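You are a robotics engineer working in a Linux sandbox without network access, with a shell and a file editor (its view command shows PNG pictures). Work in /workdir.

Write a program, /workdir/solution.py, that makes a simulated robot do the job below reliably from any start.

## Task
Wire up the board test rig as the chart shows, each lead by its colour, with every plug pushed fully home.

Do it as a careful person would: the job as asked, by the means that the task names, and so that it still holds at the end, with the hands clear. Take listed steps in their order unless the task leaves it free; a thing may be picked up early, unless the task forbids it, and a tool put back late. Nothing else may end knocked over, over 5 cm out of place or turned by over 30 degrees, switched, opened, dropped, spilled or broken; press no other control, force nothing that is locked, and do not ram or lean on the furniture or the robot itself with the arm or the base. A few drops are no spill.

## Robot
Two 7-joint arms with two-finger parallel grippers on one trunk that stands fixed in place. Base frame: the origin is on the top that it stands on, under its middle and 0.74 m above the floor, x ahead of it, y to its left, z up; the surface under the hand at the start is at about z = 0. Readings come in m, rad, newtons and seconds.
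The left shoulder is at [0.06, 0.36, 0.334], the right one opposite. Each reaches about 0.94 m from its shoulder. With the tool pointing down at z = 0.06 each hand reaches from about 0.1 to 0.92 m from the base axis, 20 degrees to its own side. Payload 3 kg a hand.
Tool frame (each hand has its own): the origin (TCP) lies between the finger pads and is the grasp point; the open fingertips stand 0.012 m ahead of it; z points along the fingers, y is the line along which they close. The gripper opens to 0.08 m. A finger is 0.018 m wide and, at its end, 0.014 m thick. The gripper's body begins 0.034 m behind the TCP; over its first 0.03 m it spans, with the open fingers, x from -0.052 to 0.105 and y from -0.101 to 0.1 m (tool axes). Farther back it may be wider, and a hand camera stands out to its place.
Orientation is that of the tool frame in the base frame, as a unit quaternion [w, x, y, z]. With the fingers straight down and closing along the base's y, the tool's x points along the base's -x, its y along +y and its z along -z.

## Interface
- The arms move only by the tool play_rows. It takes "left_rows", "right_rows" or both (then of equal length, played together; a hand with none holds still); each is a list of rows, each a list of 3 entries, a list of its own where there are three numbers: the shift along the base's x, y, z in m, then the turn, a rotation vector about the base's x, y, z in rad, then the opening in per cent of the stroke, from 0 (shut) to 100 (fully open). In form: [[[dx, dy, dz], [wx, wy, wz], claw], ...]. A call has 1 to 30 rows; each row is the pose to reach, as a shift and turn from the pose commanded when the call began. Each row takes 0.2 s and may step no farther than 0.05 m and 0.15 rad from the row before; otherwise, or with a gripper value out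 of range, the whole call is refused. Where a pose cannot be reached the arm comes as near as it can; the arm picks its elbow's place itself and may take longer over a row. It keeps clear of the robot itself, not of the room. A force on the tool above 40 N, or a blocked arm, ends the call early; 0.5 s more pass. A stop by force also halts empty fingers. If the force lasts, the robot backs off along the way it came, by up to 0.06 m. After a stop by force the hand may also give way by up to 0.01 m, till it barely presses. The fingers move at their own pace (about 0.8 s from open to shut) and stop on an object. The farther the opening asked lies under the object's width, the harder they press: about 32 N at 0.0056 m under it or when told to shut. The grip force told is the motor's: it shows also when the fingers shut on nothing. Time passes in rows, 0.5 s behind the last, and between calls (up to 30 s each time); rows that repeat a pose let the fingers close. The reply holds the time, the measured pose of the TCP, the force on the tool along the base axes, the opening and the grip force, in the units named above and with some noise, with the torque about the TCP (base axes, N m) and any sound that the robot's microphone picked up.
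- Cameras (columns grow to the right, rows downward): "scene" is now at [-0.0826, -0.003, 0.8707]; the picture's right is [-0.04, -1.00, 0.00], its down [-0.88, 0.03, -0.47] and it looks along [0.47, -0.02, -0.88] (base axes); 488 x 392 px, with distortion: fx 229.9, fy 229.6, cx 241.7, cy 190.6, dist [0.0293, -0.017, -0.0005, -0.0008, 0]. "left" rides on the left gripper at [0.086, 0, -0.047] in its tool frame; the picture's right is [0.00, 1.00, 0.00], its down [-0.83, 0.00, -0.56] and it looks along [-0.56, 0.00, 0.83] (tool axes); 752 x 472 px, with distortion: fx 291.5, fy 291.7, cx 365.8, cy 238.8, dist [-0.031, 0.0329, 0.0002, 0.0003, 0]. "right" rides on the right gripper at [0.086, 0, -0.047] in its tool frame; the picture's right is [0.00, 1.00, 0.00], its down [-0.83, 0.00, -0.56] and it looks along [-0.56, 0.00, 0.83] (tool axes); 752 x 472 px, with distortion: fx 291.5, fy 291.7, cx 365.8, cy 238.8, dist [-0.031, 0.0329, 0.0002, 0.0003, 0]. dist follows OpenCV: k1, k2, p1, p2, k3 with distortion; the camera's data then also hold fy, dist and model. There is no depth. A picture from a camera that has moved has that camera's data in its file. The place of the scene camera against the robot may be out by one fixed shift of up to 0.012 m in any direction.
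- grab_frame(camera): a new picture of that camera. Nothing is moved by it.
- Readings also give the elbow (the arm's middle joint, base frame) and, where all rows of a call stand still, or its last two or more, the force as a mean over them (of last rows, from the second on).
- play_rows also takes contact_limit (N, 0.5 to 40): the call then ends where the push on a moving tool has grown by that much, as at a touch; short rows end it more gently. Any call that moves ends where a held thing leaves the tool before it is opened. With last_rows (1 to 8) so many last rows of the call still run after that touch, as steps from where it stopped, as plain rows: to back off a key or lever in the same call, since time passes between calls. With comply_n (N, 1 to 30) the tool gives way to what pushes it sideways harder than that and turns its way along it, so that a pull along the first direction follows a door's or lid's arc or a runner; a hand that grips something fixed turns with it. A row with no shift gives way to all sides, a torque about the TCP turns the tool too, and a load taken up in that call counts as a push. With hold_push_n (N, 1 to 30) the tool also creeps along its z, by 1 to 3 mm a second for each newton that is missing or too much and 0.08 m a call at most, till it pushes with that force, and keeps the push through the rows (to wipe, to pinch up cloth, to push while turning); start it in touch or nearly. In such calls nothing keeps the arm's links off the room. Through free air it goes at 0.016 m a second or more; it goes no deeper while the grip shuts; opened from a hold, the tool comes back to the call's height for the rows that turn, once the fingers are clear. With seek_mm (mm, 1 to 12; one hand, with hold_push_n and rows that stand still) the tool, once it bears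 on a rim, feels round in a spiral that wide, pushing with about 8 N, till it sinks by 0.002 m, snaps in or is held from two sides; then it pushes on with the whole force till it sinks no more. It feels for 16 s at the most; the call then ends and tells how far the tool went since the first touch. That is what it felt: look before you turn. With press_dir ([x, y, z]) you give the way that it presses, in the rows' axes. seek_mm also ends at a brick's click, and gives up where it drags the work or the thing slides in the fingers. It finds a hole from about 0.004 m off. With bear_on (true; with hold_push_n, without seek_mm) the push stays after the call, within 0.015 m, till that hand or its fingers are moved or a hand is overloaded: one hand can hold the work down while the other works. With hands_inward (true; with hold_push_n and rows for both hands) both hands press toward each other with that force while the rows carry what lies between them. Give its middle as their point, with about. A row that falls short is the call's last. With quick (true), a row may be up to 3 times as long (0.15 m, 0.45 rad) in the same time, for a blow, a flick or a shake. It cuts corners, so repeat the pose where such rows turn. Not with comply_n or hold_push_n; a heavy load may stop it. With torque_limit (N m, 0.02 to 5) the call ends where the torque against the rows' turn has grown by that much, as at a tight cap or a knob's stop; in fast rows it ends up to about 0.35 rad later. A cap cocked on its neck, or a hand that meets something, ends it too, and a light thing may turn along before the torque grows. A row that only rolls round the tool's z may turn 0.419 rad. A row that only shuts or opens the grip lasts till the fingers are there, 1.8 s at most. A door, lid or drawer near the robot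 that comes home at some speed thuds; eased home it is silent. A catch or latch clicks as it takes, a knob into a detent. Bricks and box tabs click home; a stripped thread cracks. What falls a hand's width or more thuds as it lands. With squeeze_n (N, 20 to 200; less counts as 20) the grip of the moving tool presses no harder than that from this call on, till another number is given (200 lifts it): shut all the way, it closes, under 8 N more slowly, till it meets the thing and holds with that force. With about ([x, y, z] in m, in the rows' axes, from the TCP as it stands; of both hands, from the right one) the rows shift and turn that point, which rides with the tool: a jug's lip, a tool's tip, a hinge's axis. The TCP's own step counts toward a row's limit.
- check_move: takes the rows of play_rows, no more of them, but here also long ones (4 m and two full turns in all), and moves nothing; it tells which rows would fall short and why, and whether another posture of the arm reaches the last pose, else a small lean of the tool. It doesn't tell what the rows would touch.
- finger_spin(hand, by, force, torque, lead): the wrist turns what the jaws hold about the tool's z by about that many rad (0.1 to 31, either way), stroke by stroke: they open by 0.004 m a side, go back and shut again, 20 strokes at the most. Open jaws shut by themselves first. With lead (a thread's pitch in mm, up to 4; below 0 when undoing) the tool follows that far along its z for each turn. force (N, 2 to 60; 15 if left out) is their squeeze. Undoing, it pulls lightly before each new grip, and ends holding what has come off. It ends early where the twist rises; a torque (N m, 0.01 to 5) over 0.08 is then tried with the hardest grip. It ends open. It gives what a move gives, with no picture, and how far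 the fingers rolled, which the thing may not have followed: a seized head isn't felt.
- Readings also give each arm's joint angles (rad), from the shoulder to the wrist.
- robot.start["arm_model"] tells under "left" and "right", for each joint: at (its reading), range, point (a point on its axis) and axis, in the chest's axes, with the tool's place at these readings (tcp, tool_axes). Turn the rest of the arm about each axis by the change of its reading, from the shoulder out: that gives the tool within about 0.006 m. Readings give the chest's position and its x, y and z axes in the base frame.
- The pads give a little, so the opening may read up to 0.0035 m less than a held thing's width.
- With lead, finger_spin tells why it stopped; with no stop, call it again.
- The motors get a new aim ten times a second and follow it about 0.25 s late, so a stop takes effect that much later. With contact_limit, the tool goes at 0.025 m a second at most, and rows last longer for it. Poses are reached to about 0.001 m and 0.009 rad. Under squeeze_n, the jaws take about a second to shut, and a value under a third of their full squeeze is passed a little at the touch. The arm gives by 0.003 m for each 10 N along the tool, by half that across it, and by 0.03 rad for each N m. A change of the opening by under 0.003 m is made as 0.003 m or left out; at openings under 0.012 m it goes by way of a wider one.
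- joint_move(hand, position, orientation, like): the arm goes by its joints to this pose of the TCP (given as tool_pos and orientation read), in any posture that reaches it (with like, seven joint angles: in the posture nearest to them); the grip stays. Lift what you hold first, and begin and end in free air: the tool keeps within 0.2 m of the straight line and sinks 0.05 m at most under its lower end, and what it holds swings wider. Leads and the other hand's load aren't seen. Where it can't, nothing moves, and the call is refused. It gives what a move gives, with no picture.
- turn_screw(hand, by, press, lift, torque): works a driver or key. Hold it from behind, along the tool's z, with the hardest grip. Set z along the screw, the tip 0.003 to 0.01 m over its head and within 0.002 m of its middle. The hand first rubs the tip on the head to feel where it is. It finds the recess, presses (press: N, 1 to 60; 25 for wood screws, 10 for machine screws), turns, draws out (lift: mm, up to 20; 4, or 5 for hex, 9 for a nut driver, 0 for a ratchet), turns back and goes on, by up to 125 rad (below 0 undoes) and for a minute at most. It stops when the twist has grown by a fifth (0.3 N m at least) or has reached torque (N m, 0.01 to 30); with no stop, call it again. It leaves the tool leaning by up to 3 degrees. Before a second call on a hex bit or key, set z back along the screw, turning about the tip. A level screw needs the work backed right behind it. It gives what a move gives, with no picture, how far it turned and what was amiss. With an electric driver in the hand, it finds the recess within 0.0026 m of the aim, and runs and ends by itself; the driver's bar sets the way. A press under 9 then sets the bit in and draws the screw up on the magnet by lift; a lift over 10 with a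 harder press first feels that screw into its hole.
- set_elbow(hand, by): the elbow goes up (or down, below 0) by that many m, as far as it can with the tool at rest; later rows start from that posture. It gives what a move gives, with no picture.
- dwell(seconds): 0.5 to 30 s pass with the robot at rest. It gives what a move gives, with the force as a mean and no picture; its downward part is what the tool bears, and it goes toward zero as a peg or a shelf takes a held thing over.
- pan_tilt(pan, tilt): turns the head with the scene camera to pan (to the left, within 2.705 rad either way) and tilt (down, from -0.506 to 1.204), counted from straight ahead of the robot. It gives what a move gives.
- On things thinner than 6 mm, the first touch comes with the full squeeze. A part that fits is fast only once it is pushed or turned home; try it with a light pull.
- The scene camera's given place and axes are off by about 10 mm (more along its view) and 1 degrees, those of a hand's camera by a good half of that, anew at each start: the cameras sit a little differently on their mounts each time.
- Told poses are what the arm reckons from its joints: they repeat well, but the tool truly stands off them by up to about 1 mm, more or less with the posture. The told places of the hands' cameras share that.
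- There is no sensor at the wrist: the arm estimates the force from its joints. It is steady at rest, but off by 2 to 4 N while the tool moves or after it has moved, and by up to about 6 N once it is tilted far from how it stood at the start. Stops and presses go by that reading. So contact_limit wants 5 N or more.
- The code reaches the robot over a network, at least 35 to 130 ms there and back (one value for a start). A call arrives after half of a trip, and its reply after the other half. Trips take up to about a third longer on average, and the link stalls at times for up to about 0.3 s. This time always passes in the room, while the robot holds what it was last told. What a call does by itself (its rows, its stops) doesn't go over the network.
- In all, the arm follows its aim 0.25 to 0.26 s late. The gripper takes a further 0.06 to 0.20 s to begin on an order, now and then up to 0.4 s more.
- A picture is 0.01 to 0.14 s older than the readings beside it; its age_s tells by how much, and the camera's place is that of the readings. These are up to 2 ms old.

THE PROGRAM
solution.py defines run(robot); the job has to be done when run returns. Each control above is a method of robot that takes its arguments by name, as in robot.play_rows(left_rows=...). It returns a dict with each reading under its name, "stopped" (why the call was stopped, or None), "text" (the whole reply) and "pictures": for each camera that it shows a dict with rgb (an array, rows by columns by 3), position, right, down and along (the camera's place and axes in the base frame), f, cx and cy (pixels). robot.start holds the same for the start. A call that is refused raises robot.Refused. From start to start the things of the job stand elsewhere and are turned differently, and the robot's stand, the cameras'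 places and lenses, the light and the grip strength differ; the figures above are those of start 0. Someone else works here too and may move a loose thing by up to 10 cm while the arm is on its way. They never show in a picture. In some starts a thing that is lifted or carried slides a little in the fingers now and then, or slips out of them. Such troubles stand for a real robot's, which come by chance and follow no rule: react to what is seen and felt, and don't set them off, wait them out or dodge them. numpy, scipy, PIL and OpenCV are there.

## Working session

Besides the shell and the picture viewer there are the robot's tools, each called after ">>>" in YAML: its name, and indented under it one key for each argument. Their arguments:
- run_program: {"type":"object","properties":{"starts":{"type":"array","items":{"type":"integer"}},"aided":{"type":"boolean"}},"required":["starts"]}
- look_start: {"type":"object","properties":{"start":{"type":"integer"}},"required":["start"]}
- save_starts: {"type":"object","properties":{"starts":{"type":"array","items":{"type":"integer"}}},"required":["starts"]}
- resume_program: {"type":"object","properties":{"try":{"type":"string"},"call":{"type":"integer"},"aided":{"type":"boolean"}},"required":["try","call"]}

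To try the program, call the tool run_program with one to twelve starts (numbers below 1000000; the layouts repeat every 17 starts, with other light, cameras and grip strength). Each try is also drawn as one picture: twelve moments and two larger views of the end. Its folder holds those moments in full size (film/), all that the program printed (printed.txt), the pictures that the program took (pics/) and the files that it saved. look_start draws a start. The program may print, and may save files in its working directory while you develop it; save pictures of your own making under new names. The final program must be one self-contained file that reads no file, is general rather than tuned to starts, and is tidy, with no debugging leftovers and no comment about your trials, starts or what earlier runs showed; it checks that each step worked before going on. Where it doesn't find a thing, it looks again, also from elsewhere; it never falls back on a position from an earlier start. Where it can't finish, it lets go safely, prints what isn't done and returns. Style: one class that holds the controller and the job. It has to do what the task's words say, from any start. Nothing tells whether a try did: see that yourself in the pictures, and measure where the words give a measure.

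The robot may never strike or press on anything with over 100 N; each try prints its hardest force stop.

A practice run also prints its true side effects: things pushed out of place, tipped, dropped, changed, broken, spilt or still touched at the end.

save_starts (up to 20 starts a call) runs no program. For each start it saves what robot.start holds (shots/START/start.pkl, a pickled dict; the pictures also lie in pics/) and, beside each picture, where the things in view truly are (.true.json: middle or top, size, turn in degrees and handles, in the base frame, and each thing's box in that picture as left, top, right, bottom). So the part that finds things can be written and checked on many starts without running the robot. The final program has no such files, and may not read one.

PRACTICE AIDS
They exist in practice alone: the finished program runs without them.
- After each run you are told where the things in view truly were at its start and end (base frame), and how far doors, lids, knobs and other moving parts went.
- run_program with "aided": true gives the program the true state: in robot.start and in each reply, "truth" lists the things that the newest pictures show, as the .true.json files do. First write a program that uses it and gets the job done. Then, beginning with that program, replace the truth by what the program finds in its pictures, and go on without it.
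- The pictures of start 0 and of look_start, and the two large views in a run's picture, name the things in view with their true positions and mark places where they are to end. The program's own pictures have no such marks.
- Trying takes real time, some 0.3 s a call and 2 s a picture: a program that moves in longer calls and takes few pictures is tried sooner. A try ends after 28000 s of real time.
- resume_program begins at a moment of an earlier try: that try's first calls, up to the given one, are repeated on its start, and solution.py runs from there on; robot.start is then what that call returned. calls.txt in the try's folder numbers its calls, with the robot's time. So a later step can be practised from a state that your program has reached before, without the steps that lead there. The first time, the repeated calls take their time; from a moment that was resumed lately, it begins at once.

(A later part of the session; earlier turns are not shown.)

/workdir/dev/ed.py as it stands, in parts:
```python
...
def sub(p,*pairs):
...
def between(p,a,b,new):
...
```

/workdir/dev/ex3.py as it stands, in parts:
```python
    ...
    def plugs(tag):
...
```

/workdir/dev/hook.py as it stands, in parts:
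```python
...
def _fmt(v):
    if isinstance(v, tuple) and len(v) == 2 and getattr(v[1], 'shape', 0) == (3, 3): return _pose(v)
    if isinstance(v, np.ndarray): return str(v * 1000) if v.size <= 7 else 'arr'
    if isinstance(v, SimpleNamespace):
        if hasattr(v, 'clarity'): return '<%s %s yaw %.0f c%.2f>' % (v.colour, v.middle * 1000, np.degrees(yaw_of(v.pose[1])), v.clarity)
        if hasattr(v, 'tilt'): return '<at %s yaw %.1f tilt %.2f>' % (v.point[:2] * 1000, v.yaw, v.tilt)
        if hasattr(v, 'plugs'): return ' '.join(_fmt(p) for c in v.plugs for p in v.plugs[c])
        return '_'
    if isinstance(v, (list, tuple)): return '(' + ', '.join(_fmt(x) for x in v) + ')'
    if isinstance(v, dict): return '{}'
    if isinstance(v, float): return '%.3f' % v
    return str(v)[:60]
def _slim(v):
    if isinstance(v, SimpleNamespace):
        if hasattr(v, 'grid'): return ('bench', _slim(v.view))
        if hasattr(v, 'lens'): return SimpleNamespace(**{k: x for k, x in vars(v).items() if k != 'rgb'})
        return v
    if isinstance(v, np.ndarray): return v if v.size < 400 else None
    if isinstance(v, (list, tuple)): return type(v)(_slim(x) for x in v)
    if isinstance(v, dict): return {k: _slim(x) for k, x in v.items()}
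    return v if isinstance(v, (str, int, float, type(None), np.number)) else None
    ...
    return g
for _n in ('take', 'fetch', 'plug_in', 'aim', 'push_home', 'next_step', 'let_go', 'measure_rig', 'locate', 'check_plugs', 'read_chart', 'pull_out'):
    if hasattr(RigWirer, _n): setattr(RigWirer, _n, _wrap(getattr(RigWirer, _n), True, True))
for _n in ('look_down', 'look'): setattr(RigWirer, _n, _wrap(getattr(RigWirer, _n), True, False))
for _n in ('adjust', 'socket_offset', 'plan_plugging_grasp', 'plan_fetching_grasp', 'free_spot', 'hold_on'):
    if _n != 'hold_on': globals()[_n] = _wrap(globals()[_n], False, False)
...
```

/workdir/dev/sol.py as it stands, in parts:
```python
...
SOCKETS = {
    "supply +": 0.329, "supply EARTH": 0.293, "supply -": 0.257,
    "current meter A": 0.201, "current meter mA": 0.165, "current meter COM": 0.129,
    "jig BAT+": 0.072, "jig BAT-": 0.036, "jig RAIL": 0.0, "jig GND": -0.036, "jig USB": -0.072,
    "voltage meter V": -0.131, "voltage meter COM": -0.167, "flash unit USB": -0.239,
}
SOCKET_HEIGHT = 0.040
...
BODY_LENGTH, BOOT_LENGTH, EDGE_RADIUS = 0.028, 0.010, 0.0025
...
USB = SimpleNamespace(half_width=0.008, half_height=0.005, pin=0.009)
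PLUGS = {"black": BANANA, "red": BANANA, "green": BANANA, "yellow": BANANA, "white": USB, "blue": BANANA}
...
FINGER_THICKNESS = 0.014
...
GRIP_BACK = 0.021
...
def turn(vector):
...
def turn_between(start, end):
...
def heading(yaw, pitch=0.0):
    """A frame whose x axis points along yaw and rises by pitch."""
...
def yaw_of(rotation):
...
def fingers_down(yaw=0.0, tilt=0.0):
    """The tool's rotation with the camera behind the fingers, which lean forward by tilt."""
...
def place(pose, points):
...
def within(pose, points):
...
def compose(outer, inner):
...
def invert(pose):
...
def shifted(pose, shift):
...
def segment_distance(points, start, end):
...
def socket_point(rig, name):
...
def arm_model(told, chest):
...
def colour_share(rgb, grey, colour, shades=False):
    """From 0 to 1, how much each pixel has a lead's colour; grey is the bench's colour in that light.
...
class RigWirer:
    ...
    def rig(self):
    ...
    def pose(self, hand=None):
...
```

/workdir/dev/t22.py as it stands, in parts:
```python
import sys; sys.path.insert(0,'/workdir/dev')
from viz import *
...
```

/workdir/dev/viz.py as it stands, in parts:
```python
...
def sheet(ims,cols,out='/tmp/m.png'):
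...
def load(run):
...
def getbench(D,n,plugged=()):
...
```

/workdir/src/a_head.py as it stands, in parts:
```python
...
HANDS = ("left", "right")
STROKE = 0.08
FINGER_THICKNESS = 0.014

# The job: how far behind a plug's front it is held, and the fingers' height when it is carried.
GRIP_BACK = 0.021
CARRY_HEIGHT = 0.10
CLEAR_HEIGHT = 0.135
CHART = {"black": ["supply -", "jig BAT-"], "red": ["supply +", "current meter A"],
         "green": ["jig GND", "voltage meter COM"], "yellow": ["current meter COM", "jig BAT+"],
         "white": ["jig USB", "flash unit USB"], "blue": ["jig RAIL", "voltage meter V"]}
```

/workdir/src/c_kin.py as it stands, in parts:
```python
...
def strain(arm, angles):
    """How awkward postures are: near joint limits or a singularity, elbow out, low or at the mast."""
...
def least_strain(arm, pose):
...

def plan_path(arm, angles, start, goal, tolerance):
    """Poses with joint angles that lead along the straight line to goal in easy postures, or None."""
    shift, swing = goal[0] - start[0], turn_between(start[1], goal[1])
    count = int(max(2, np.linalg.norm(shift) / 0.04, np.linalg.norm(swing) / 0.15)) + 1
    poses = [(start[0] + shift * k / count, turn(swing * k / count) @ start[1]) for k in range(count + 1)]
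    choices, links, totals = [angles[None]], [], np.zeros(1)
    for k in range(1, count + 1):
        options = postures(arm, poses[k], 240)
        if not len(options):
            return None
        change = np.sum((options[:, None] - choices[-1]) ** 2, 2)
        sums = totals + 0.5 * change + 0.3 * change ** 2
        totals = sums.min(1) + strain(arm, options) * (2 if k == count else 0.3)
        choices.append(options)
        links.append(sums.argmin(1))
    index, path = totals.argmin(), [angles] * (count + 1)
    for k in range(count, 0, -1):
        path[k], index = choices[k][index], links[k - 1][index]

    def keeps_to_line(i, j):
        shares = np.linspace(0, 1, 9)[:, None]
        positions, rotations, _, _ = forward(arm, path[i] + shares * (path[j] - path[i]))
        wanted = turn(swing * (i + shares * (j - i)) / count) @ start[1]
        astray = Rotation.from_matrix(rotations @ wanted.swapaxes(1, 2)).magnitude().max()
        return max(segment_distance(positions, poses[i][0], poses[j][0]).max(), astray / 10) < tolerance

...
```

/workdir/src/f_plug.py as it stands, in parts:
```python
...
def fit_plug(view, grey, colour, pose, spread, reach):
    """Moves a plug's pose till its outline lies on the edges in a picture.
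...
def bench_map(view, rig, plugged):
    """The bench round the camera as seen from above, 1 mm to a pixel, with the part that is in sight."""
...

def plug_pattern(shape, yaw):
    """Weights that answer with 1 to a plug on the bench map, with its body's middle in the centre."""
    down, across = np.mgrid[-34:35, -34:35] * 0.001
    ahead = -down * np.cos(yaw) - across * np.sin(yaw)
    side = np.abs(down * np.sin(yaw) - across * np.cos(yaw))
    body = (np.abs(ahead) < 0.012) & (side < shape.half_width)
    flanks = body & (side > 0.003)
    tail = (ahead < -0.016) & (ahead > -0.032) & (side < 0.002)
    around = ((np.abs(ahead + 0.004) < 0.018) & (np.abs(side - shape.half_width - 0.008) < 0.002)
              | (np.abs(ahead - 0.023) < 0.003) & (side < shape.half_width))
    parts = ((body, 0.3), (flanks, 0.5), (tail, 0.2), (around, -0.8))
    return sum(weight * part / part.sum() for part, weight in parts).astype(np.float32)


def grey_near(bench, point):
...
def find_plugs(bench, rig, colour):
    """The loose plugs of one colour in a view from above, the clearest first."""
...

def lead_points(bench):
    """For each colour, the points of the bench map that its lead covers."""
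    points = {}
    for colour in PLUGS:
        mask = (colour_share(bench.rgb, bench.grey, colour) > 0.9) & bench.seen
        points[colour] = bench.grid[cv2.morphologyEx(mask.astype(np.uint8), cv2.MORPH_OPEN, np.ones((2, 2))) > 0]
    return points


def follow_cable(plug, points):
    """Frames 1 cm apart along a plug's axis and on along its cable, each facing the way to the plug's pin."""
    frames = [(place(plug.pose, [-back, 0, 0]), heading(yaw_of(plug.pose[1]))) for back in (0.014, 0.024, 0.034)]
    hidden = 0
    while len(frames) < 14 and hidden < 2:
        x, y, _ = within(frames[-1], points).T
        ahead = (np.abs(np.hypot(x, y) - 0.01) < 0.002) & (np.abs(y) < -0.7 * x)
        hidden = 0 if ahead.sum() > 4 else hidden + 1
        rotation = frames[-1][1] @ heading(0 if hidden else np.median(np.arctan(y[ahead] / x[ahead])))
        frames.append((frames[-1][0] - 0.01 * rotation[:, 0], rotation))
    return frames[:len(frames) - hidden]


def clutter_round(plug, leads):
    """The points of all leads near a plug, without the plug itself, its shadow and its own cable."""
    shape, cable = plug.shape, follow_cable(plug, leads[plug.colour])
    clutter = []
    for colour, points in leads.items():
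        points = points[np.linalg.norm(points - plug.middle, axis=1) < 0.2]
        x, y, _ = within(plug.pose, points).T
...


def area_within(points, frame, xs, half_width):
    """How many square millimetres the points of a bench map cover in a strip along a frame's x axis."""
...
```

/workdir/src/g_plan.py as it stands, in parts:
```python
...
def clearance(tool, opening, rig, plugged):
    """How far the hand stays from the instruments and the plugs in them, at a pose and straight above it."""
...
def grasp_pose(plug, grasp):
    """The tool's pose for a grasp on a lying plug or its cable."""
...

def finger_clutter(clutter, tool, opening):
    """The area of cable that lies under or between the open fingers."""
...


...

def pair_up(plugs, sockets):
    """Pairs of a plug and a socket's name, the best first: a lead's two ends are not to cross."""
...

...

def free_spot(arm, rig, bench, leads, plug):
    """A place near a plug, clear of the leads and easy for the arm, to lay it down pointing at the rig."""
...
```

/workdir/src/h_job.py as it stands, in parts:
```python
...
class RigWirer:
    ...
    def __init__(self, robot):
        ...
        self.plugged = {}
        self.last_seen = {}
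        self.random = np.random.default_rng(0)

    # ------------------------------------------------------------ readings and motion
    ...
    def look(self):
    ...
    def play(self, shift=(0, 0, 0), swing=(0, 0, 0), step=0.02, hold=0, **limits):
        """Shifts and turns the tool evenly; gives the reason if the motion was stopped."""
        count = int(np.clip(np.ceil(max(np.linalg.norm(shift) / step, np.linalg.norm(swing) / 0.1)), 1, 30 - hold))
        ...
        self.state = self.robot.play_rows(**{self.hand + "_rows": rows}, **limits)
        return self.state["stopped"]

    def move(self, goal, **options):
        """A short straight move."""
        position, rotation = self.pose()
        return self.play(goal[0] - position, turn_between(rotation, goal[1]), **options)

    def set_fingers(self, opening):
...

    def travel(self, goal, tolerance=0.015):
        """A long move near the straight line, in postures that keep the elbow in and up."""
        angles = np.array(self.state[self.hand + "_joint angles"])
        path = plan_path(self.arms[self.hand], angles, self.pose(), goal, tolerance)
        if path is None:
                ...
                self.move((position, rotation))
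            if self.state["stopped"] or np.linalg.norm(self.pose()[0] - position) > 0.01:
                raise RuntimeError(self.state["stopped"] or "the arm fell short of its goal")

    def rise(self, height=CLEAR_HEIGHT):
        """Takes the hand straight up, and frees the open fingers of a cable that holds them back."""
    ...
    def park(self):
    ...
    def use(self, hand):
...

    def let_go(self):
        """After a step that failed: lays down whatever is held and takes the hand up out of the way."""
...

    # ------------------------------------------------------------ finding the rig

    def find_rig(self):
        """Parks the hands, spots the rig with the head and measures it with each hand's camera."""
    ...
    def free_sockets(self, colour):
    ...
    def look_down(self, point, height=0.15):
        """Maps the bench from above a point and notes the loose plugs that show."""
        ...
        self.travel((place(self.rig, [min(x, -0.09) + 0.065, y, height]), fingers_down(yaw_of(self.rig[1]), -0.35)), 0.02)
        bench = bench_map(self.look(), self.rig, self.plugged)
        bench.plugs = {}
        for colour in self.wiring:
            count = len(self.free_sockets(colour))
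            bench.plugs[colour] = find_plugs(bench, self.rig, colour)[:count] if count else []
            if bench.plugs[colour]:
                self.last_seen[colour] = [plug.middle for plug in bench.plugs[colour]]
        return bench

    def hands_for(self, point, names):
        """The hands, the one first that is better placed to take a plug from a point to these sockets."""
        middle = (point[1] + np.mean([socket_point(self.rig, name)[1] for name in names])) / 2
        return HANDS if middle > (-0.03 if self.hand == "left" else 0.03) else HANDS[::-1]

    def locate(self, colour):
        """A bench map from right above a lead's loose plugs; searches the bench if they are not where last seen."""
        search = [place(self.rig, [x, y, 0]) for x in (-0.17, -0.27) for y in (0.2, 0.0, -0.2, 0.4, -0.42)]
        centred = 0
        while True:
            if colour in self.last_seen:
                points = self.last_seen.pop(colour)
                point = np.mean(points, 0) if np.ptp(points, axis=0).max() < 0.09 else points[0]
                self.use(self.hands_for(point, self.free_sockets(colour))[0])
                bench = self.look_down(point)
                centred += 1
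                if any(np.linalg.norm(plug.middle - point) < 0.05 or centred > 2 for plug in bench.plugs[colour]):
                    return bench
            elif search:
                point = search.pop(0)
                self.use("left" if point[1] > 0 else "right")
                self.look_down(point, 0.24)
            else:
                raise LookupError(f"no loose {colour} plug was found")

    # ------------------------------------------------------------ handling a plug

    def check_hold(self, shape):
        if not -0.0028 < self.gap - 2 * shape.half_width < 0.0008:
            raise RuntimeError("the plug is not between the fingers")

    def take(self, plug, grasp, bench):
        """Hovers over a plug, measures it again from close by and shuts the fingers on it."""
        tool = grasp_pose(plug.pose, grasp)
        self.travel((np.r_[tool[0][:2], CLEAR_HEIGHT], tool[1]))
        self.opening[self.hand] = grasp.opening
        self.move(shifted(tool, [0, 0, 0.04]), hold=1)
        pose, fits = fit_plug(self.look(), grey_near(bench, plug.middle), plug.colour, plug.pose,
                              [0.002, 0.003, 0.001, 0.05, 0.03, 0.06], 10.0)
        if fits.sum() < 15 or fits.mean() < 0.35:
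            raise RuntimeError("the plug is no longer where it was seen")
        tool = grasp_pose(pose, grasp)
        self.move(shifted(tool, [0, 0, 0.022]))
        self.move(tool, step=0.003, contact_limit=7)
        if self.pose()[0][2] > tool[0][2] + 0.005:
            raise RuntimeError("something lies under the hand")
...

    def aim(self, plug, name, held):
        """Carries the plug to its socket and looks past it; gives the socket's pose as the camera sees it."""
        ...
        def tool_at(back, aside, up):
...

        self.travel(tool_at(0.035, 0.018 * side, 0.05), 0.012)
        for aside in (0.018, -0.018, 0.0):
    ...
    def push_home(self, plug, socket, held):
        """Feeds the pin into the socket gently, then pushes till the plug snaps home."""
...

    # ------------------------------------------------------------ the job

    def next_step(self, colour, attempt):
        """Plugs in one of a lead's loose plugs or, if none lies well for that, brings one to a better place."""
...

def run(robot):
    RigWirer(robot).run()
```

```bash
cd /workdir; cp -r src dev/src_v1; cd src; python3 - <<'E'
import sys; sys.path.insert(0,'/workdir/dev')
from ed import *
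print(open('/workdir/dev/ed.py').read())
# ---- kinematics: look-ahead
sub('c_kin.py',('''def plan_path(arm, angles, start, goal, tolerance):
    """Poses with joint angles that lead along the straight line to goal in easy postures, or None."""
    shift, swing = goal[0] - start[0], turn_between(start[1], goal[1])
    count = int(max(2, np.linalg.norm(shift) / 0.04, np.linalg.norm(swing) / 0.15)) + 1
    poses = [(start[0] + shift * k / count, turn(swing * k / count) @ start[1]) for k in range(count + 1)]
    choices, links, totals = [angles[None]], [], np.zeros(1)
    for k in range(1, count + 1):
''','''def poses_between(start, goal):
    shift, swing = goal[0] - start[0], turn_between(start[1], goal[1])
    count = int(max(2, np.linalg.norm(shift) / 0.04, np.linalg.norm(swing) / 0.15)) + 1
    return [(start[0] + shift * k / count, turn(swing * k / count) @ start[1]) for k in range(count + 1)]


def plan_path(arm, angles, start, goal, onward, tolerance):
    """Poses with joint angles that lead along the straight line to goal in easy postures, or None.

    The last posture is one from which the arm can go on smoothly to the pose onward, if there is one.
    """
    poses, swing = poses_between(start, goal), turn_between(start[1], goal[1])
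    count = len(poses) - 1
    poses += poses_between(goal, onward)[1:] if onward else []
    choices, links, totals = [angles[None]], [], np.zeros(1)
    for k in range(1, len(poses)):
'''),
("""        sums = totals + 0.5 * change + 0.3 * change ** 2
        totals = sums.min(1) + strain(arm, options) * (2 if k == count else 0.3)
""","""        sums = totals + (0.5 * change + 0.3 * change ** 2) * (20 if k > count else 1)
        totals = sums.min(1) + strain(arm, options) * (2 if k in (count, len(poses) - 1) else 0.3)
"""),
("""    index, path = totals.argmin(), [angles] * (count + 1)
    for k in range(count, 0, -1):
""","""    index, path = totals.argmin(), [angles] * len(poses)
    for k in range(len(poses) - 1, 0, -1):
"""))
# ---- perception of clutter
s=open('f_plug.py').read()
a=s.index('def lead_points'); b=s.index('def follow_cable'); c=s.index('def clutter_round'); d=s.index('def area_within')
s=s[:a]+'''def map_leads(bench, rig, plugged):
    """For each colour, the points of the bench map that its lead covers and which of them are as wide as a plug.

    A lead that is plugged in hangs above the bench near the rig, so its points are also given at that height.
    """
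    camera, leads = bench.view.pose[0], {}
    for colour in PLUGS:
        mask = ((colour_share(bench.rgb, bench.grey, colour) > 0.9) & bench.seen).astype(np.uint8)
        wide = cv2.morphologyEx(mask, cv2.MORPH_OPEN, cv2.getStructuringElement(cv2.MORPH_ELLIPSE, (9, 9))) > 0
        mask = cv2.morphologyEx(mask, cv2.MORPH_OPEN, np.ones((2, 2))) > 0
        points = raised = bench.grid[mask]
        hangs = colour in plugged.values()
        for _ in range(2 * hangs):
            height = np.interp(-within(rig, raised)[:, 0], (0.045, 0.16), (SOCKET_HEIGHT, 0.007))
            raised = camera + (points - camera) * ((camera[2] - height) / (camera[2] - points[:, 2]))[:, None]
        done = list(plugged.values()).count(colour) == 2
        leads[colour] = SimpleNamespace(points=points, raised=raised, wide=wide[mask] & (not done), hangs=hangs)
    return leads


'''+s[b:c]+'''def survey_plug(plug, leads):
    """Notes a plug's cable and what is in the fingers' way near it: other plugs, lying and hanging cables."""
    shape, plug.cable, plug.crowding = plug.shape, follow_cable(plug, leads[plug.colour].points), {}
    bodies, lying, hanging = [], [], []
    for colour, lead in leads.items():
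        x, y, _ = within(plug.pose, lead.points).T
        beside = (x > -BODY_LENGTH - BOOT_LENGTH) & (x < 0.003) & (np.abs(y) < shape.half_width + 0.003)
        own = (x > -0.002) & (x < shape.pin + 0.003) & (np.abs(y) < shape.half_width) & (colour in ("white", "black"))
        if colour == "black":
            own |= beside & (np.abs(y) > shape.half_width - 0.001)
        if colour == plug.colour:
            own |= beside
            for (start, _), (end, _) in zip(plug.cable, plug.cable[1:]):
                own |= segment_distance(lead.points[:, :2], start[:2], end[:2]) < 0.005
        on_top = np.sum(beside & ~own & (np.abs(y) < 0.004)) > 15
        bodies.append(lead.points[~own & lead.wide])
        lying.append(lead.raised[~own & (lead.raised[:, 2] < 0.022)])
        hanging.append(lead.raised[~own & (lead.hangs or on_top)])
        near = ~own & (np.abs(x + GRIP_BACK) < 0.016) & (np.abs(y) < 0.026)
        plug.crowding[colour] = min(near.sum() / 100, 0.6) + min(np.sum(near & lead.wide) / 30, 1.5) + on_top
    plug.bodies, plug.lying, plug.hanging = np.vstack(bodies), np.vstack(lying), np.vstack(hanging)


'''+s[d:]
open('f_plug.py','w').write(s)

s=open('g_plan.py').read()
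a=s.index('def finger_clutter')
s=s[:a]+'''def under_fingers(points, tool, opening, margin=0.0):
    """The area of a bench map's points that lies under or between the open fingers."""
    frame = tool[0], heading(yaw_of(-tool[1]))
    return area_within(points, frame, (-0.011 - 2 * margin, 0.014 + margin), opening / 2 + FINGER_THICKNESS + margin)


def make_grasp(plug, point, yaw, skew, tilt, width):
    """A grasp at a point and yaw in the plug's frame. On the body, the fingertips stay above lying cables."""
    on_body = point[0] > -BODY_LENGTH and np.linalg.norm(point) < BODY_LENGTH
    grasp = SimpleNamespace(point=point, yaw=yaw + skew, tilt=tilt, on_body=on_body, height=0.0012 if on_body else 0.0003,
                            opening=(width + 0.018 * abs(np.sin(skew))) / np.cos(skew) + 0.009)
    tool = grasp_pose(plug.pose, grasp)
    grasp.bodies = under_fingers(plug.bodies, tool, grasp.opening)
    grasp.lying = under_fingers(plug.lying, tool, grasp.opening, 0.001)
    grasp.hanging = under_fingers(plug.hanging, tool, grasp.opening, 0.003)
    if on_body and grasp.lying > 12:
        grasp.height = 0.0042
    grasp.tool = grasp_pose(plug.pose, grasp)
    return grasp


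def misses_near(tool, missed):
    return sum(np.linalg.norm(tool[0][:2] - point[:2]) < 0.008 for point in missed)


def hold_on(tool, plug, grasp):
    """The pose in the tool of a plug that lay flat and that the fingers have centred and squared."""
    rotation = heading(yaw_of(-tool[1]))
    front = np.r_[tool[0][:2], plug.shape.half_height] - rotation @ grasp.point
    return compose(invert(tool), (front, rotation))


def plugging_grasp(arm, rig, plugged, missed, plug, name):
    """The cost of the best grasp with which this arm can take a plug and push it into a socket, and that grasp."""
    options, point, socket = [], np.array([-GRIP_BACK, 0, 0]), (socket_point(rig, name), rig[1])
    for share, tilt in itertools.product(np.arange(0, 0.81, 0.2), np.arange(0.25, 0.56, 0.025)):
        skew = -np.clip(yaw_of(plug.pose[1]), -share, share)
        grasp = make_grasp(plug, point, 0.0, skew, tilt, 2 * plug.shape.half_width)
        home = compose(socket, invert(hold_on(grasp.tool, plug, grasp)))
        if (grasp.bodies < 10 and misses_near(grasp.tool, missed) < 2
                and clearance(grasp.tool, grasp.opening, rig, plugged) > 0.005
                and clearance(home, 2 * plug.shape.half_width + 0.009, rig, []) > 0.002):
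            cost = 3 * tilt + 3 * skew ** 2 + share / 10 + (grasp.lying > 12) + min(grasp.hanging / 100, 1)
            options.append((cost, grasp, home))
    options = sorted(options, key=lambda option: option[0])[:25]
    costs = [cost + max(least_strain(arm, pose) for pose in (grasp.tool, shifted(grasp.tool, [0, 0, 0.11]), home))
             for cost, grasp, home in options]
    return (min(costs), options[np.argmin(costs)][1]) if options and min(costs) < 10 else (np.inf, None)


def fetching_grasp(arm, rig, plugged, missed, plug):
    """The cost of the best grasp anywhere on a plug or its cable, to bring it to a better place, and that grasp."""
    options = []
    for index, frame in enumerate(plug.cable):
        point, rotation = compose(invert(plug.pose), frame)
        width = 2 * plug.shape.half_width if index < 2 else 0.007
        for skew, about, tilt in itertools.product(np.arange(-0.9, 0.91, 0.3), (0, np.pi), (0.0, 0.2, 0.4)):
            grasp = make_grasp(plug, point, yaw_of(rotation) + about, skew, tilt, width)
            grasp.behind, grasp.ahead = 0.01 * index, frame[1][:, 0]
            if abs(yaw_of(-grasp.tool[1])) < 1.9 and clearance(grasp.tool, grasp.opening, rig, plugged) > 0.004:
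                options.append((grasp.bodies / 4 + grasp.lying / (150 if grasp.on_body else 25) + grasp.hanging / 100
                                + 4 * np.sin(skew) ** 2 + tilt + about / 3 + 3 * misses_near(grasp.tool, missed)
                                + (0 if grasp.on_body else 0.5 + 0.25 * index), grasp))
    options = sorted(options, key=lambda option: option[0])[:50]
    costs = [cost + max(least_strain(arm, shifted(grasp.tool, [0, 0, up])) for up in (0, 0.11)) for cost, grasp in options]
    return (min(costs), options[np.argmin(costs)][1]) if options and min(costs) < 60 else (np.inf, None)


def sweep_start(rig, plugged, plug, tool):
    """How far aside the shut fingers come down, clear of the hanging cables, to push them out of the way."""
    options = [(np.inf, np.zeros(3))]
    for distance, angle in itertools.product(np.arange(0, 0.046, 0.0075), np.arange(16) * np.pi / 8):
        shift = distance * rig[1] @ heading(angle)[:, 0]
        start = shifted(tool, shift + [0, 0, 0.01])
        if clearance(start, 0.0, rig, plugged) > 0.004:
            taut = max(distance * np.cos(angle), 0)
            options.append((under_fingers(plug.hanging, start, 0.0, 0.003) / 25 + 25 * distance + 80 * taut, shift))
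    return min(options, key=lambda option: option[0])[1]


def free_spot(arm, rig, bench, plug, grasp, name):
    """A pose for the tool that lays a held plug down on a clear place toward its socket, pointing at the rig."""
    points = np.vstack([plug.bodies, plug.bodies, plug.lying[::2], plug.hanging, bench.grid[~bench.seen][::4]])
    here, options = within(rig, plug.middle), []
    for depth, side in itertools.product(np.arange(0.09, 0.17, 0.01), np.arange(-0.15, 0.151, 0.006)):
        spot = place(rig, [-depth, here[1] + side, 0]), rig[1]
        covered = area_within(points, spot, (-0.022, 0.012), 0.031) + area_within(points, spot, (-0.04, 0.035), 0.012)
        cost = (covered / 60 + 12 * abs(here[1] + side - SOCKETS[name]) + 10 * abs(depth - 0.11)
                + 100 * max(0.03 - np.hypot(side, depth + here[0]), 0))
        options.append((cost, spot[0]))
    backward = np.cos(grasp.yaw) < 0
    yaw = -1.5 * np.sign(yaw_of(plug.pose[1])) if backward else 0.0
    back = grasp.behind * heading(yaw + np.pi * backward)[:, 0]
    options = [(cost, (np.r_[(spot - back)[:2], grasp.tool[0][2] + 0.002], fingers_down(yaw, grasp.tilt)))
               for cost, spot in sorted(options, key=lambda option: option[0])[:60]]
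    return min(options, key=lambda option: option[0] + least_strain(arm, option[1])
               + 100 * (clearance(option[1], 0.03, rig, []) < 0.005))[1]


# ---------------------------------------------------------------- choosing the order

'''+s[s.index('def pair_up'):s.index('def free_spot')]+'''def covering(rig, names, plug):
    """How badly a lead that hangs between two sockets would cover a loose plug."""
    right, left = sorted(SOCKETS[name] for name in names)
    middle = (right + left) / 2
    path = np.array([[0, left], [-0.07, left], [-0.19, middle + 0.025], [-0.19, middle - 0.025], [-0.07, right], [0, right]])
    point = within(rig, plug.middle)[:2]
    distance = min(segment_distance(point, start, end) for start, end in zip(path, path[1:]))
    return np.exp(-(distance / 0.025) ** 2) * np.interp(-point[0], (0.05, 0.08, 0.16), (3.0, 1.0, 0.5))


def best_order(rig, wiring, loose, colours):
    """The order in which the leads get least in each other's way, as they lie now and once plugged in."""
    cost = {(first, later): sum(covering(rig, wiring[first], plug) for plug in loose[later])
            + sum(plug.crowding[later] for plug in loose[first])
            + 0.5 * abs(SOCKETS[wiring[first][0]] - SOCKETS[wiring[first][1]]) + 0.2 * (PLUGS[later] is USB)
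            for first, later in itertools.permutations(colours, 2)}
    return min(itertools.permutations(colours), key=lambda order: sum(map(cost.get, itertools.combinations(order, 2))))
'''
open('g_plan.py','w').write(s)
E
```

```text
import os
os.chdir('/workdir/src')
def sub(p,*pairs):
    s=open(p).read()
    for a,b in pairs:
        assert s.count(a)==1,(p,a,s.count(a)); s=s.replace(a,b)
    open(p,'w').write(s)
def between(p,a,b,new):
    s=open(p).read(); i=s.index(a); j=s.index(b,i) if b else len(s); open(p,'w').write(s[:i]+new+s[j:])
```

```bash
cd /workdir/src; python3 - <<'E'
import sys; sys.path.insert(0,'/workdir/dev')
from ed import *
sub('a_head.py',("FINGER_THICKNESS = 0.014\n","FINGER_THICKNESS = 0.014\nEMPTY_GAP = 0.0005\n"),("CARRY_HEIGHT = 0.10","CARRY_HEIGHT = 0.095"))
sub('g_plan.py',("def fetching_grasp(arm, rig, plugged, missed, plug):","def fetching_grasp(arm, rig, plugged, missed, plug):"),
("""on_body=on_body, height=0.0012 if on_body else 0.0003,
""","""on_body=on_body, height=0.0012 if on_body else 0.0003,
                            behind=0.007, ahead=plug.pose[1][:, 0],
"""))
sub('f_plug.py',('''def plug_pattern(''','''def on_map(bench, point):
    """Whether a plug at a point would show on a bench map."""
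    corner = bench.grid[0, 0]
    row, column = (round((point - corner) @ (step - corner) / 1e-6) for step in (bench.grid[1, 0], bench.grid[0, 1]))
    return row < bench.inner.shape[0] and 0 <= column < bench.inner.shape[1] and bench.inner[max(row, 0), column]


def plug_pattern('''))
sub('h_job.py',("""        self.last_seen = {}
        self.random = np.random.default_rng(0)
""","""        self.loose = {colour: [] for colour in PLUGS}
        self.missed = []
        self.held = None
"""),
('''        """Shifts and turns the tool evenly; gives the reason if the motion was stopped."""''',
 '''        """Shifts and turns the tool evenly. With limits, tells whether one of them stopped the motion."""'''),
("""        return self.state["stopped"]

    def move(self, goal, **options):
        \"\"\"A short straight move.\"\"\"
        position, rotation = self.pose()
        return self.play(goal[0] - position, turn_between(rotation, goal[1]), **options)
""","""        if self.state["stopped"] and not limits:
            raise RuntimeError(self.state["stopped"])
        return bool(self.state["stopped"])

    def move(self, goal, **options):
        \"\"\"A short straight move.\"\"\"
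        position, rotation = self.pose()
        stopped = self.play(goal[0] - position, turn_between(rotation, goal[1]), **options)
        if not stopped and np.linalg.norm(self.pose()[0] - goal[0]) > 0.008:
            raise RuntimeError("the arm fell short of its goal")
"""),
("def travel(self, goal, tolerance=0.015):","def travel(self, goal, tolerance=0.015, onward=None):"),
("self.pose(), goal, tolerance)","self.pose(), goal, onward, tolerance)"),
("""            if self.state["stopped"] or np.linalg.norm(self.pose()[0] - position) > 0.01:
                raise RuntimeError(self.state["stopped"] or "the arm fell short of its goal")
""","""            if self.state["stopped"]:
                raise RuntimeError(self.state["stopped"])
"""))
between('h_job.py','    def let_go(self)','    # ------------------------------------------------------------ finding the rig','')
between('h_job.py','        bench = bench_map(self.look()','    def hands_for','''        bench = bench_map(self.look(), self.rig, self.plugged)
        leads = map_leads(bench, self.rig, self.plugged)
        bench.plugs = {}
        for colour in self.wiring:
            count = len(self.free_sockets(colour))
            bench.plugs[colour] = find_plugs(bench, self.rig, colour)[:count] if count else []
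            for plug in bench.plugs[colour]:
                survey_plug(plug, leads)
            elsewhere = [plug for plug in self.loose[colour] if not on_map(bench, plug.middle)]
            self.loose[colour] = (bench.plugs[colour] + elsewhere)[:count]
        return bench

''')
between('h_job.py','    def hands_for','    def aim(','''    def locate(self, colour):
        """A bench map from right above a lead's loose plugs; searches the bench if they are not where last seen."""
        search = [place(self.rig, [x, y, 0]) for x in (-0.17, -0.27) for y in (0.2, 0.0, -0.2, 0.4, -0.42)]
        for looks in range(16):
            if self.loose[colour]:
                points = [plug.middle for plug in self.loose[colour]]
                point = np.mean(points, 0) if np.ptp(points, axis=0).max() < 0.09 else points[0]
                del self.loose[colour][0]
                aim = np.mean([socket_point(self.rig, name)[1] for name in self.free_sockets(colour)])
                self.use("left" if point[1] + aim > (-0.06 if self.hand == "left" else 0.06) else "right")
                bench = self.look_down(point)
                if any(np.linalg.norm(plug.middle - point) < 0.05 or looks > 2 for plug in bench.plugs[colour]):
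                    return bench
            elif search:
                point = search.pop(0)
                self.use("left" if point[1] > 0 else "right")
                self.look_down(point, 0.24)
        raise LookupError("no loose plug was found")

    # ------------------------------------------------------------ handling a plug

    def check_hold(self, shape):
        if not -0.0028 < self.gap - 2 * shape.half_width < 0.0008:
            raise RuntimeError("the plug is not between the fingers")

    def take(self, plug, grasp, bench):
        """Shuts the fingers on a plug or its cable, after a second look from close by.

        Among hanging cables the fingers come down shut and push them aside, so that none gets between them.
        """
        tool = grasp.tool
        self.missed.append(tool[0])
        self.travel((np.r_[tool[0][:2], CLEAR_HEIGHT], tool[1]), onward=tool)
        self.opening[self.hand] = 0.0 if grasp.hanging > 4 else grasp.opening
        self.move(shifted(tool, [0, 0, 0.046]), hold=1)
        if grasp.on_body:
            pose, fits = fit_plug(self.look(), grey_near(bench, plug.middle), plug.colour, plug.pose,
                                  [0.002, 0.003, 0.001, 0.05, 0.03, 0.06], 10.0)
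            if fits.sum() > 20 and fits.mean() > 0.4:
                tool = grasp_pose(pose, grasp)
            elif grasp.hanging + grasp.lying == 0:
                raise RuntimeError("the plug is no longer where it was seen")
        above = shifted(tool, [0, 0, 0.0145 - grasp.height])
        if self.opening[self.hand] == 0:
            start = shifted(above, sweep_start(self.rig, self.plugged, plug, tool))
            self.move(shifted(start, [0, 0, 0.032]), hold=1)
            self.move(start, step=0.005, contact_limit=8)
            self.move(above, step=0.005, contact_limit=8)
            self.set_fingers(grasp.opening)
        else:
            self.move(shifted(above, [0, 0, 0.006]))
        self.move(tool, step=0.003, contact_limit=7)
        if np.linalg.norm(self.pose()[0] - tool[0]) > 0.0065 - grasp.height / 2:
            raise RuntimeError("something lies under the hand")
        self.set_fingers(0.0)
        if grasp.on_body:
            self.check_hold(plug.shape)
        elif not EMPTY_GAP < self.gap < 0.008:
            raise RuntimeError("the cable is not between the fingers")
        self.missed.pop()

    def draw_back(self, grasp):
        """Brings the held plug far enough from the rig to pass up between the plugs that are in."""
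        room = within(self.rig, self.pose()[0])[0] + min(0.08 + grasp.behind, 0.14)
        if room > 0.002:
            self.play(-room * self.rig[1][:, 0] + [0, 0, 0.002], step=0.005, contact_limit=25)

    def lift(self, plug, grasp):
        """Draws a plug out from under the cables that cross it and lifts it."""
        x, y, _ = within(plug.pose, plug.hanging).T
        crossing = x[(np.abs(y) < 0.008) & (x > -0.02 - 2 * grasp.behind) & (x < plug.shape.pin + 0.003)]
        if len(crossing) > 10:
            self.play(-min(plug.shape.pin + 0.006 - np.median(crossing), 0.045) * grasp.ahead + [0, 0, 0.003],
                      step=0.005, contact_limit=8)
        self.draw_back(grasp)
        self.rise(CARRY_HEIGHT)

    def lay_down(self):
        """Lays the held plug on a clear place, trailing it so that it lies straight."""
        (plug, name, grasp, bench), self.held = self.held, None
        spot = free_spot(self.arms[self.hand], self.rig, bench, plug, grasp, name)
        trail = np.zeros(3) if grasp.on_body else min(grasp.behind, 0.04) * self.rig[1][:, 0]
        self.travel((np.r_[(spot[0] + trail)[:2], CARRY_HEIGHT], spot[1]), onward=spot)
        self.move(shifted(spot, trail + [0, 0, 0.04]))
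        self.move(spot, step=0.005, contact_limit=7)
        self.set_fingers(max(self.gap + 0.008, 0.015))
        plug.middle = spot[0] + grasp.behind * self.rig[1][:, 0]
        self.rise()

    def let_go(self):
        """After a step that failed: lays down whatever is held and takes the hand up out of the way."""
        if self.held and self.gap > EMPTY_GAP:
            try:
                self.draw_back(self.held[2])
                self.rise(CARRY_HEIGHT)
                self.lay_down()
            except RuntimeError as trouble:
                print(f"The plug is put down on the spot: {trouble}")
        self.held = None
        if self.opening[self.hand] == 0 and self.gap > EMPTY_GAP:
            self.play([0, 0, min(0.018 - self.pose()[0][2], 0)], step=0.005, contact_limit=8)
            self.set_fingers(max(self.gap + 0.008, 0.015))
        self.rise()

    def fetch(self, plug, name, grasp, bench):
        """Brings a plug that can't be plugged in from where it lies to a better place."""
        self.take(plug, grasp, bench)
        self.held = plug, name, grasp, bench
        self.lift(plug, grasp)
        self.lay_down()

    def plug_in(self, plug, name, grasp, bench):
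        self.take(plug, grasp, bench)
        self.held = plug, name, grasp, bench
        hold = hold_on(self.pose(), plug, grasp)
        self.lift(plug, grasp)
        self.check_hold(plug.shape)
        self.push_home(plug, self.aim(plug, name, hold), hold)
        self.plugged[name], self.held = plug.colour, None
        self.loose[plug.colour] = [other for other in self.loose[plug.colour] if other is not plug]
        self.set_fingers(2 * plug.shape.half_width + 0.009)
        self.play(self.rig[1] @ [-0.012, 0, 0.03], step=0.012)
        self.rise()

''')
sub('h_job.py',("self.travel(tool_at(0.035, 0.018 * side, 0.05), 0.012)","self.travel(tool_at(0.035, 0.018 * side, 0.045), 0.012, onward=tool_at(-plug.shape.pin, 0, 0))"))
between('h_job.py','    def next_step','def run(robot)','''    def next_step(self, colour):
        """Plugs in one of a lead's loose plugs or, if none lies well for that, brings one to a better place."""
        bench = self.locate(colour)
        pairs = pair_up(bench.plugs[colour], {name: socket_point(self.rig, name) for name in self.free_sockets(colour)})
        for act in (self.plug_in, self.fetch):
            options = []
            for (rank, (plug, name)), hand in itertools.product(enumerate(pairs), HANDS):
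                scene = self.arms[hand], self.rigs[hand], self.plugged, self.missed, plug
                cost, grasp = plugging_grasp(*scene, name) if act == self.plug_in else fetching_grasp(*scene)
                if grasp:
                    options.append((cost + 1.5 * rank + (hand != self.hand), hand, plug, name, grasp))
            if options:
                _, hand, plug, name, grasp = min(options, key=lambda option: option[0])
                self.use(hand)
                return act(plug, name, grasp, bench)
        raise LookupError("a plug lies where no hand can take it")

    def connect(self, colour):
        attempts, self.missed = 0, []
        while self.free_sockets(colour) and attempts < 6:
            count = len(self.plugged)
            try:
                self.next_step(colour)
            except LookupError as trouble:
                print(f"{colour} lead: {trouble}")
                return
            except RuntimeError as trouble:
                print(f"{colour} lead: {trouble}")
                self.let_go()
            attempts = 0 if len(self.plugged) > count else attempts + 1

    def run(self):
        self.wiring = CHART
        self.find_rig()
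        for _ in range(2):
            colours = [colour for colour in self.wiring if self.free_sockets(colour)]
            while colours:
                colour, *colours = best_order(self.rig, self.wiring, self.loose, colours)
                self.connect(colour)
        self.park()
        for colour in self.wiring:
            for name in self.free_sockets(colour):
                print(f"Not done: the {colour} lead is not in the socket {name}.")


''')
s=open('h_job.py').read()
a=s.index('    def aim('); b=s.index('    # ------------------------------------------------------------ the job')
s=s[:a]+s[a:b].replace('held','hold')+s[b:]
open('h_job.py','w').write(s)
sub('../dev/hook.py',("'plan_plugging_grasp', 'plan_fetching_grasp', 'free_spot', 'hold_on'","'best_order', 'sweep_start', 'free_spot', 'hold_on'"),
("'<at %s yaw %.1f tilt %.2f>' % (v.point[:2] * 1000, v.yaw, v.tilt)","'<at %s yaw %.1f tilt %.2f b%d l%d h%d>' % (v.point[:2] * 1000, v.yaw, v.tilt, v.bodies, v.lying, v.hanging)"),
("""        if hasattr(v, 'lens'): return""","""        if hasattr(v, 'lens') or hasattr(v, 'clarity'): return"""),
("if k != 'rgb'})\n        return v","if k not in ('rgb', 'bodies', 'lying', 'hanging')})\n        return v"),
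("'let_go', 'measure_rig'","'let_go', 'lay_down', 'shed_cable', 'reseat', 'measure_rig'"))
E
cd ..; sh dev/mk.sh
cat > dev/t23.py <<'E'
import sys,time; sys.path.insert(0,'/workdir/dev')
from viz import *
run=sys.argv[1]; D=load(run); s=int(run.split('start')[1])%17
st=pickle.load(open(f'shots/{s}/start.pkl','rb'))
arms={h:arm_model(st['arm_model'][h],np.array(st['chest position'])) for h in HANDS}
plugged={}; ims=[]
for l in D['log']:
    if l['f']=='plug_in': plugged[l['args'][1]]=l['args'][0].colour
    if l['f']=='look_down' and str(l['n']) in sys.argv[2:]:
        bench,rig=getbench(D,l['n'],plugged); t=time.time(); leads=map_leads(bench,rig,plugged)
        im=np.clip(bench.rgb*(125/np.median(bench.rgb)),0,255).astype(np.uint8); im=cv2.resize(im,None,fx=2,fy=2)
        px=lambda p:tuple(int(v) for v in (2000*(bench.grid[0,0]-p)@rig[1][:,[1,0]]))
        for c in PLUGS:
            free=[n for n in CHART[c] if n not in plugged]
            if not free: continue
            P=find_plugs(bench,rig,c)[:len(free)]
            for p in P:
                survey_plug(p,leads)
                R=[plugging_grasp(arms[h],rig,plugged,[],p,free[0]) for h in HANDS]; kind='plug'
                if not any(r[1] for r in R): R=[fetching_grasp(arms[h],rig,plugged,[],p) for h in HANDS]; kind='fetch'
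                cost,g=min(R,key=lambda r:r[0])
                print(l['n'],c,p.middle*1000,kind,'%.1f %.1f'%(R[0][0],R[1][0]),g and (g.point*1000,round(g.yaw,2),round(g.tilt,2),g.bodies,g.lying,g.hanging),'t%.1f'%(time.time()-t))
                if g:
                    fr=g.tool[0],heading(yaw_of(-g.tool[1]))
                    for sg in (1,-1): cv2.polylines(im,[np.array([px(place(fr,[x,sg*y,0])) for x,y in ((-.009,g.opening/2),(.009,g.opening/2),(.009,g.opening/2+.014),(-.009,g.opening/2+.014))])],True,(255,0,255) if kind=='plug' else (0,255,255),1)
                    if g.hanging>4: cv2.arrowedLine(im,px(g.tool[0]+sweep_start(rig,plugged,p,g.tool)),px(g.tool[0]),(255,128,0),2)
        ims.append(im[:460,100:-100])
sheet(ims,2)
E
python3 dev/t23.py 008_start5 87 128 300 315 350 384
```

```text
87 red [336.6 141.5   6.7] plug 3.1 2.4 (array([-21.,   0.,   0.]), np.float64(0.0), np.float64(0.43), 0, 75, 0) t0.8
87 red [334.7 182.1   6. ] plug 2.1 1.6 (array([-21.,   0.,   0.]), np.float64(0.0), np.float64(0.48), 0, 2, 6) t1.1
87 green [412.2 155.4   6.6] plug 1.3 1.1 (array([-21.,   0.,   0.]), np.float64(0.0), np.float64(0.25), 0, 0, 14) t1.8
87 green [418.5 114.    6.1] plug 1.1 1.1 (array([-21.,   0.,   0.]), np.float64(0.0), np.float64(0.25), 0, 0, 21) t2.2
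87 yellow [431.   27.    4.2] fetch 2.0 2.0 (array([-73.8,   3.7,   0.1]), np.float64(-0.07), 0.0, 0, 0, 0) t3.3
87 yellow [410.8  64.    4.5] plug 1.2 1.0 (array([-21.,   0.,   0.]), np.float64(-0.2), np.float64(0.28), 0, 0, 1) t3.7
128 red [289.4 140.2   6.5] plug 3.9 3.5 (array([-21.,   0.,   0.]), np.float64(0.4), np.float64(0.25), 0, 95, 107) t0.8
128 green [411.9 155.4   6.4] plug 1.4 1.2 (array([-21.,   0.,   0.]), np.float64(0.0), np.float64(0.25), 0, 0, 31) t1.7
128 green [417.1 113.8   5.8] plug 1.1 1.2 (array([-21.,   0.,   0.]), np.float64(0.0), np.float64(0.25), 0, 0, 24) t2.1
128 yellow [410.5  64.5   4.8] plug 1.4 1.3 (array([-21.,   0.,   0.]), np.float64(-0.2), np.float64(0.28), 0, 0, 31) t2.9
300 yellow [432.6  27.6   5.3] fetch 2.8 2.8 (array([-44. ,  -0.4,  -0. ]), np.float64(0.04), 0.2, 0, 0, 130) t0.5
300 white [ 427.  -132.7    6.2] plug 1.8 2.1 (array([-21.,   0.,   0.]), np.float64(0.0), np.float64(0.25), 0, 2, 113) t1.2
300 white [ 419.2 -173.1    5.9] plug 1.0 1.4 (array([-21.,   0.,   0.]), np.float64(0.0), np.float64(0.25), 0, 4, 26) t1.5
315 yellow [393.8   8.1   7.1] plug 1.9 1.8 (array([-21.,   0.,   0.]), np.float64(0.0), np.float64(0.25), 0, 0, 177) t0.7
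315 white [ 427.  -132.8    6.5] plug 1.8 2.1 (array([-21.,   0.,   0.]), np.float64(0.0), np.float64(0.25), 0, 0, 125) t1.4
315 white [ 419.2 -173.4    6. ] plug 1.8 2.1 (array([-21.,   0.,   0.]), np.float64(0.0), np.float64(0.25), 0, 0, 199) t1.7
350 yellow [417.3  46.3   6.5] plug 3.1 2.9 (array([-21.,   0.,   0.]), np.float64(0.6), np.float64(0.25), 0, 0, 150) t0.5
350 white [ 427.1 -132.6    6.2] plug 1.8 2.1 (array([-21.,   0.,   0.]), np.float64(0.0), np.float64(0.25), 0, 0, 130) t1.2
350 white [ 419.3 -173.6    5.5] plug 1.7 2.1 (array([-21.,   0.,   0.]), np.float64(0.0), np.float64(0.25), 0, 0, 97) t1.5
384 yellow [416.9  45.7   5.7] plug 3.1 2.9 (array([-21.,   0.,   0.]), np.float64(0.6), np.float64(0.25), 0, 0, 170) t0.5
384 white [ 418.8 -176.     4.7] fetch 1.8 2.5 (array([-24.,   0.,   0.]), np.float64(0.0), 0.2, 0, 0, 161) t0.9
384 blue [ 380.6 -305.2    5. ] plug 1.2 3.5 (array([-21.,   0.,   0.]), np.float64(0.0), np.float64(0.25), 0, 0, 40) t1.6
384 blue [ 370.1 -264.4    5.2] plug 1.4 3.4 (array([-21.,   0.,   0.]), np.float64(0.0), np.float64(0.25), 0, 1, 68) t2.0
```

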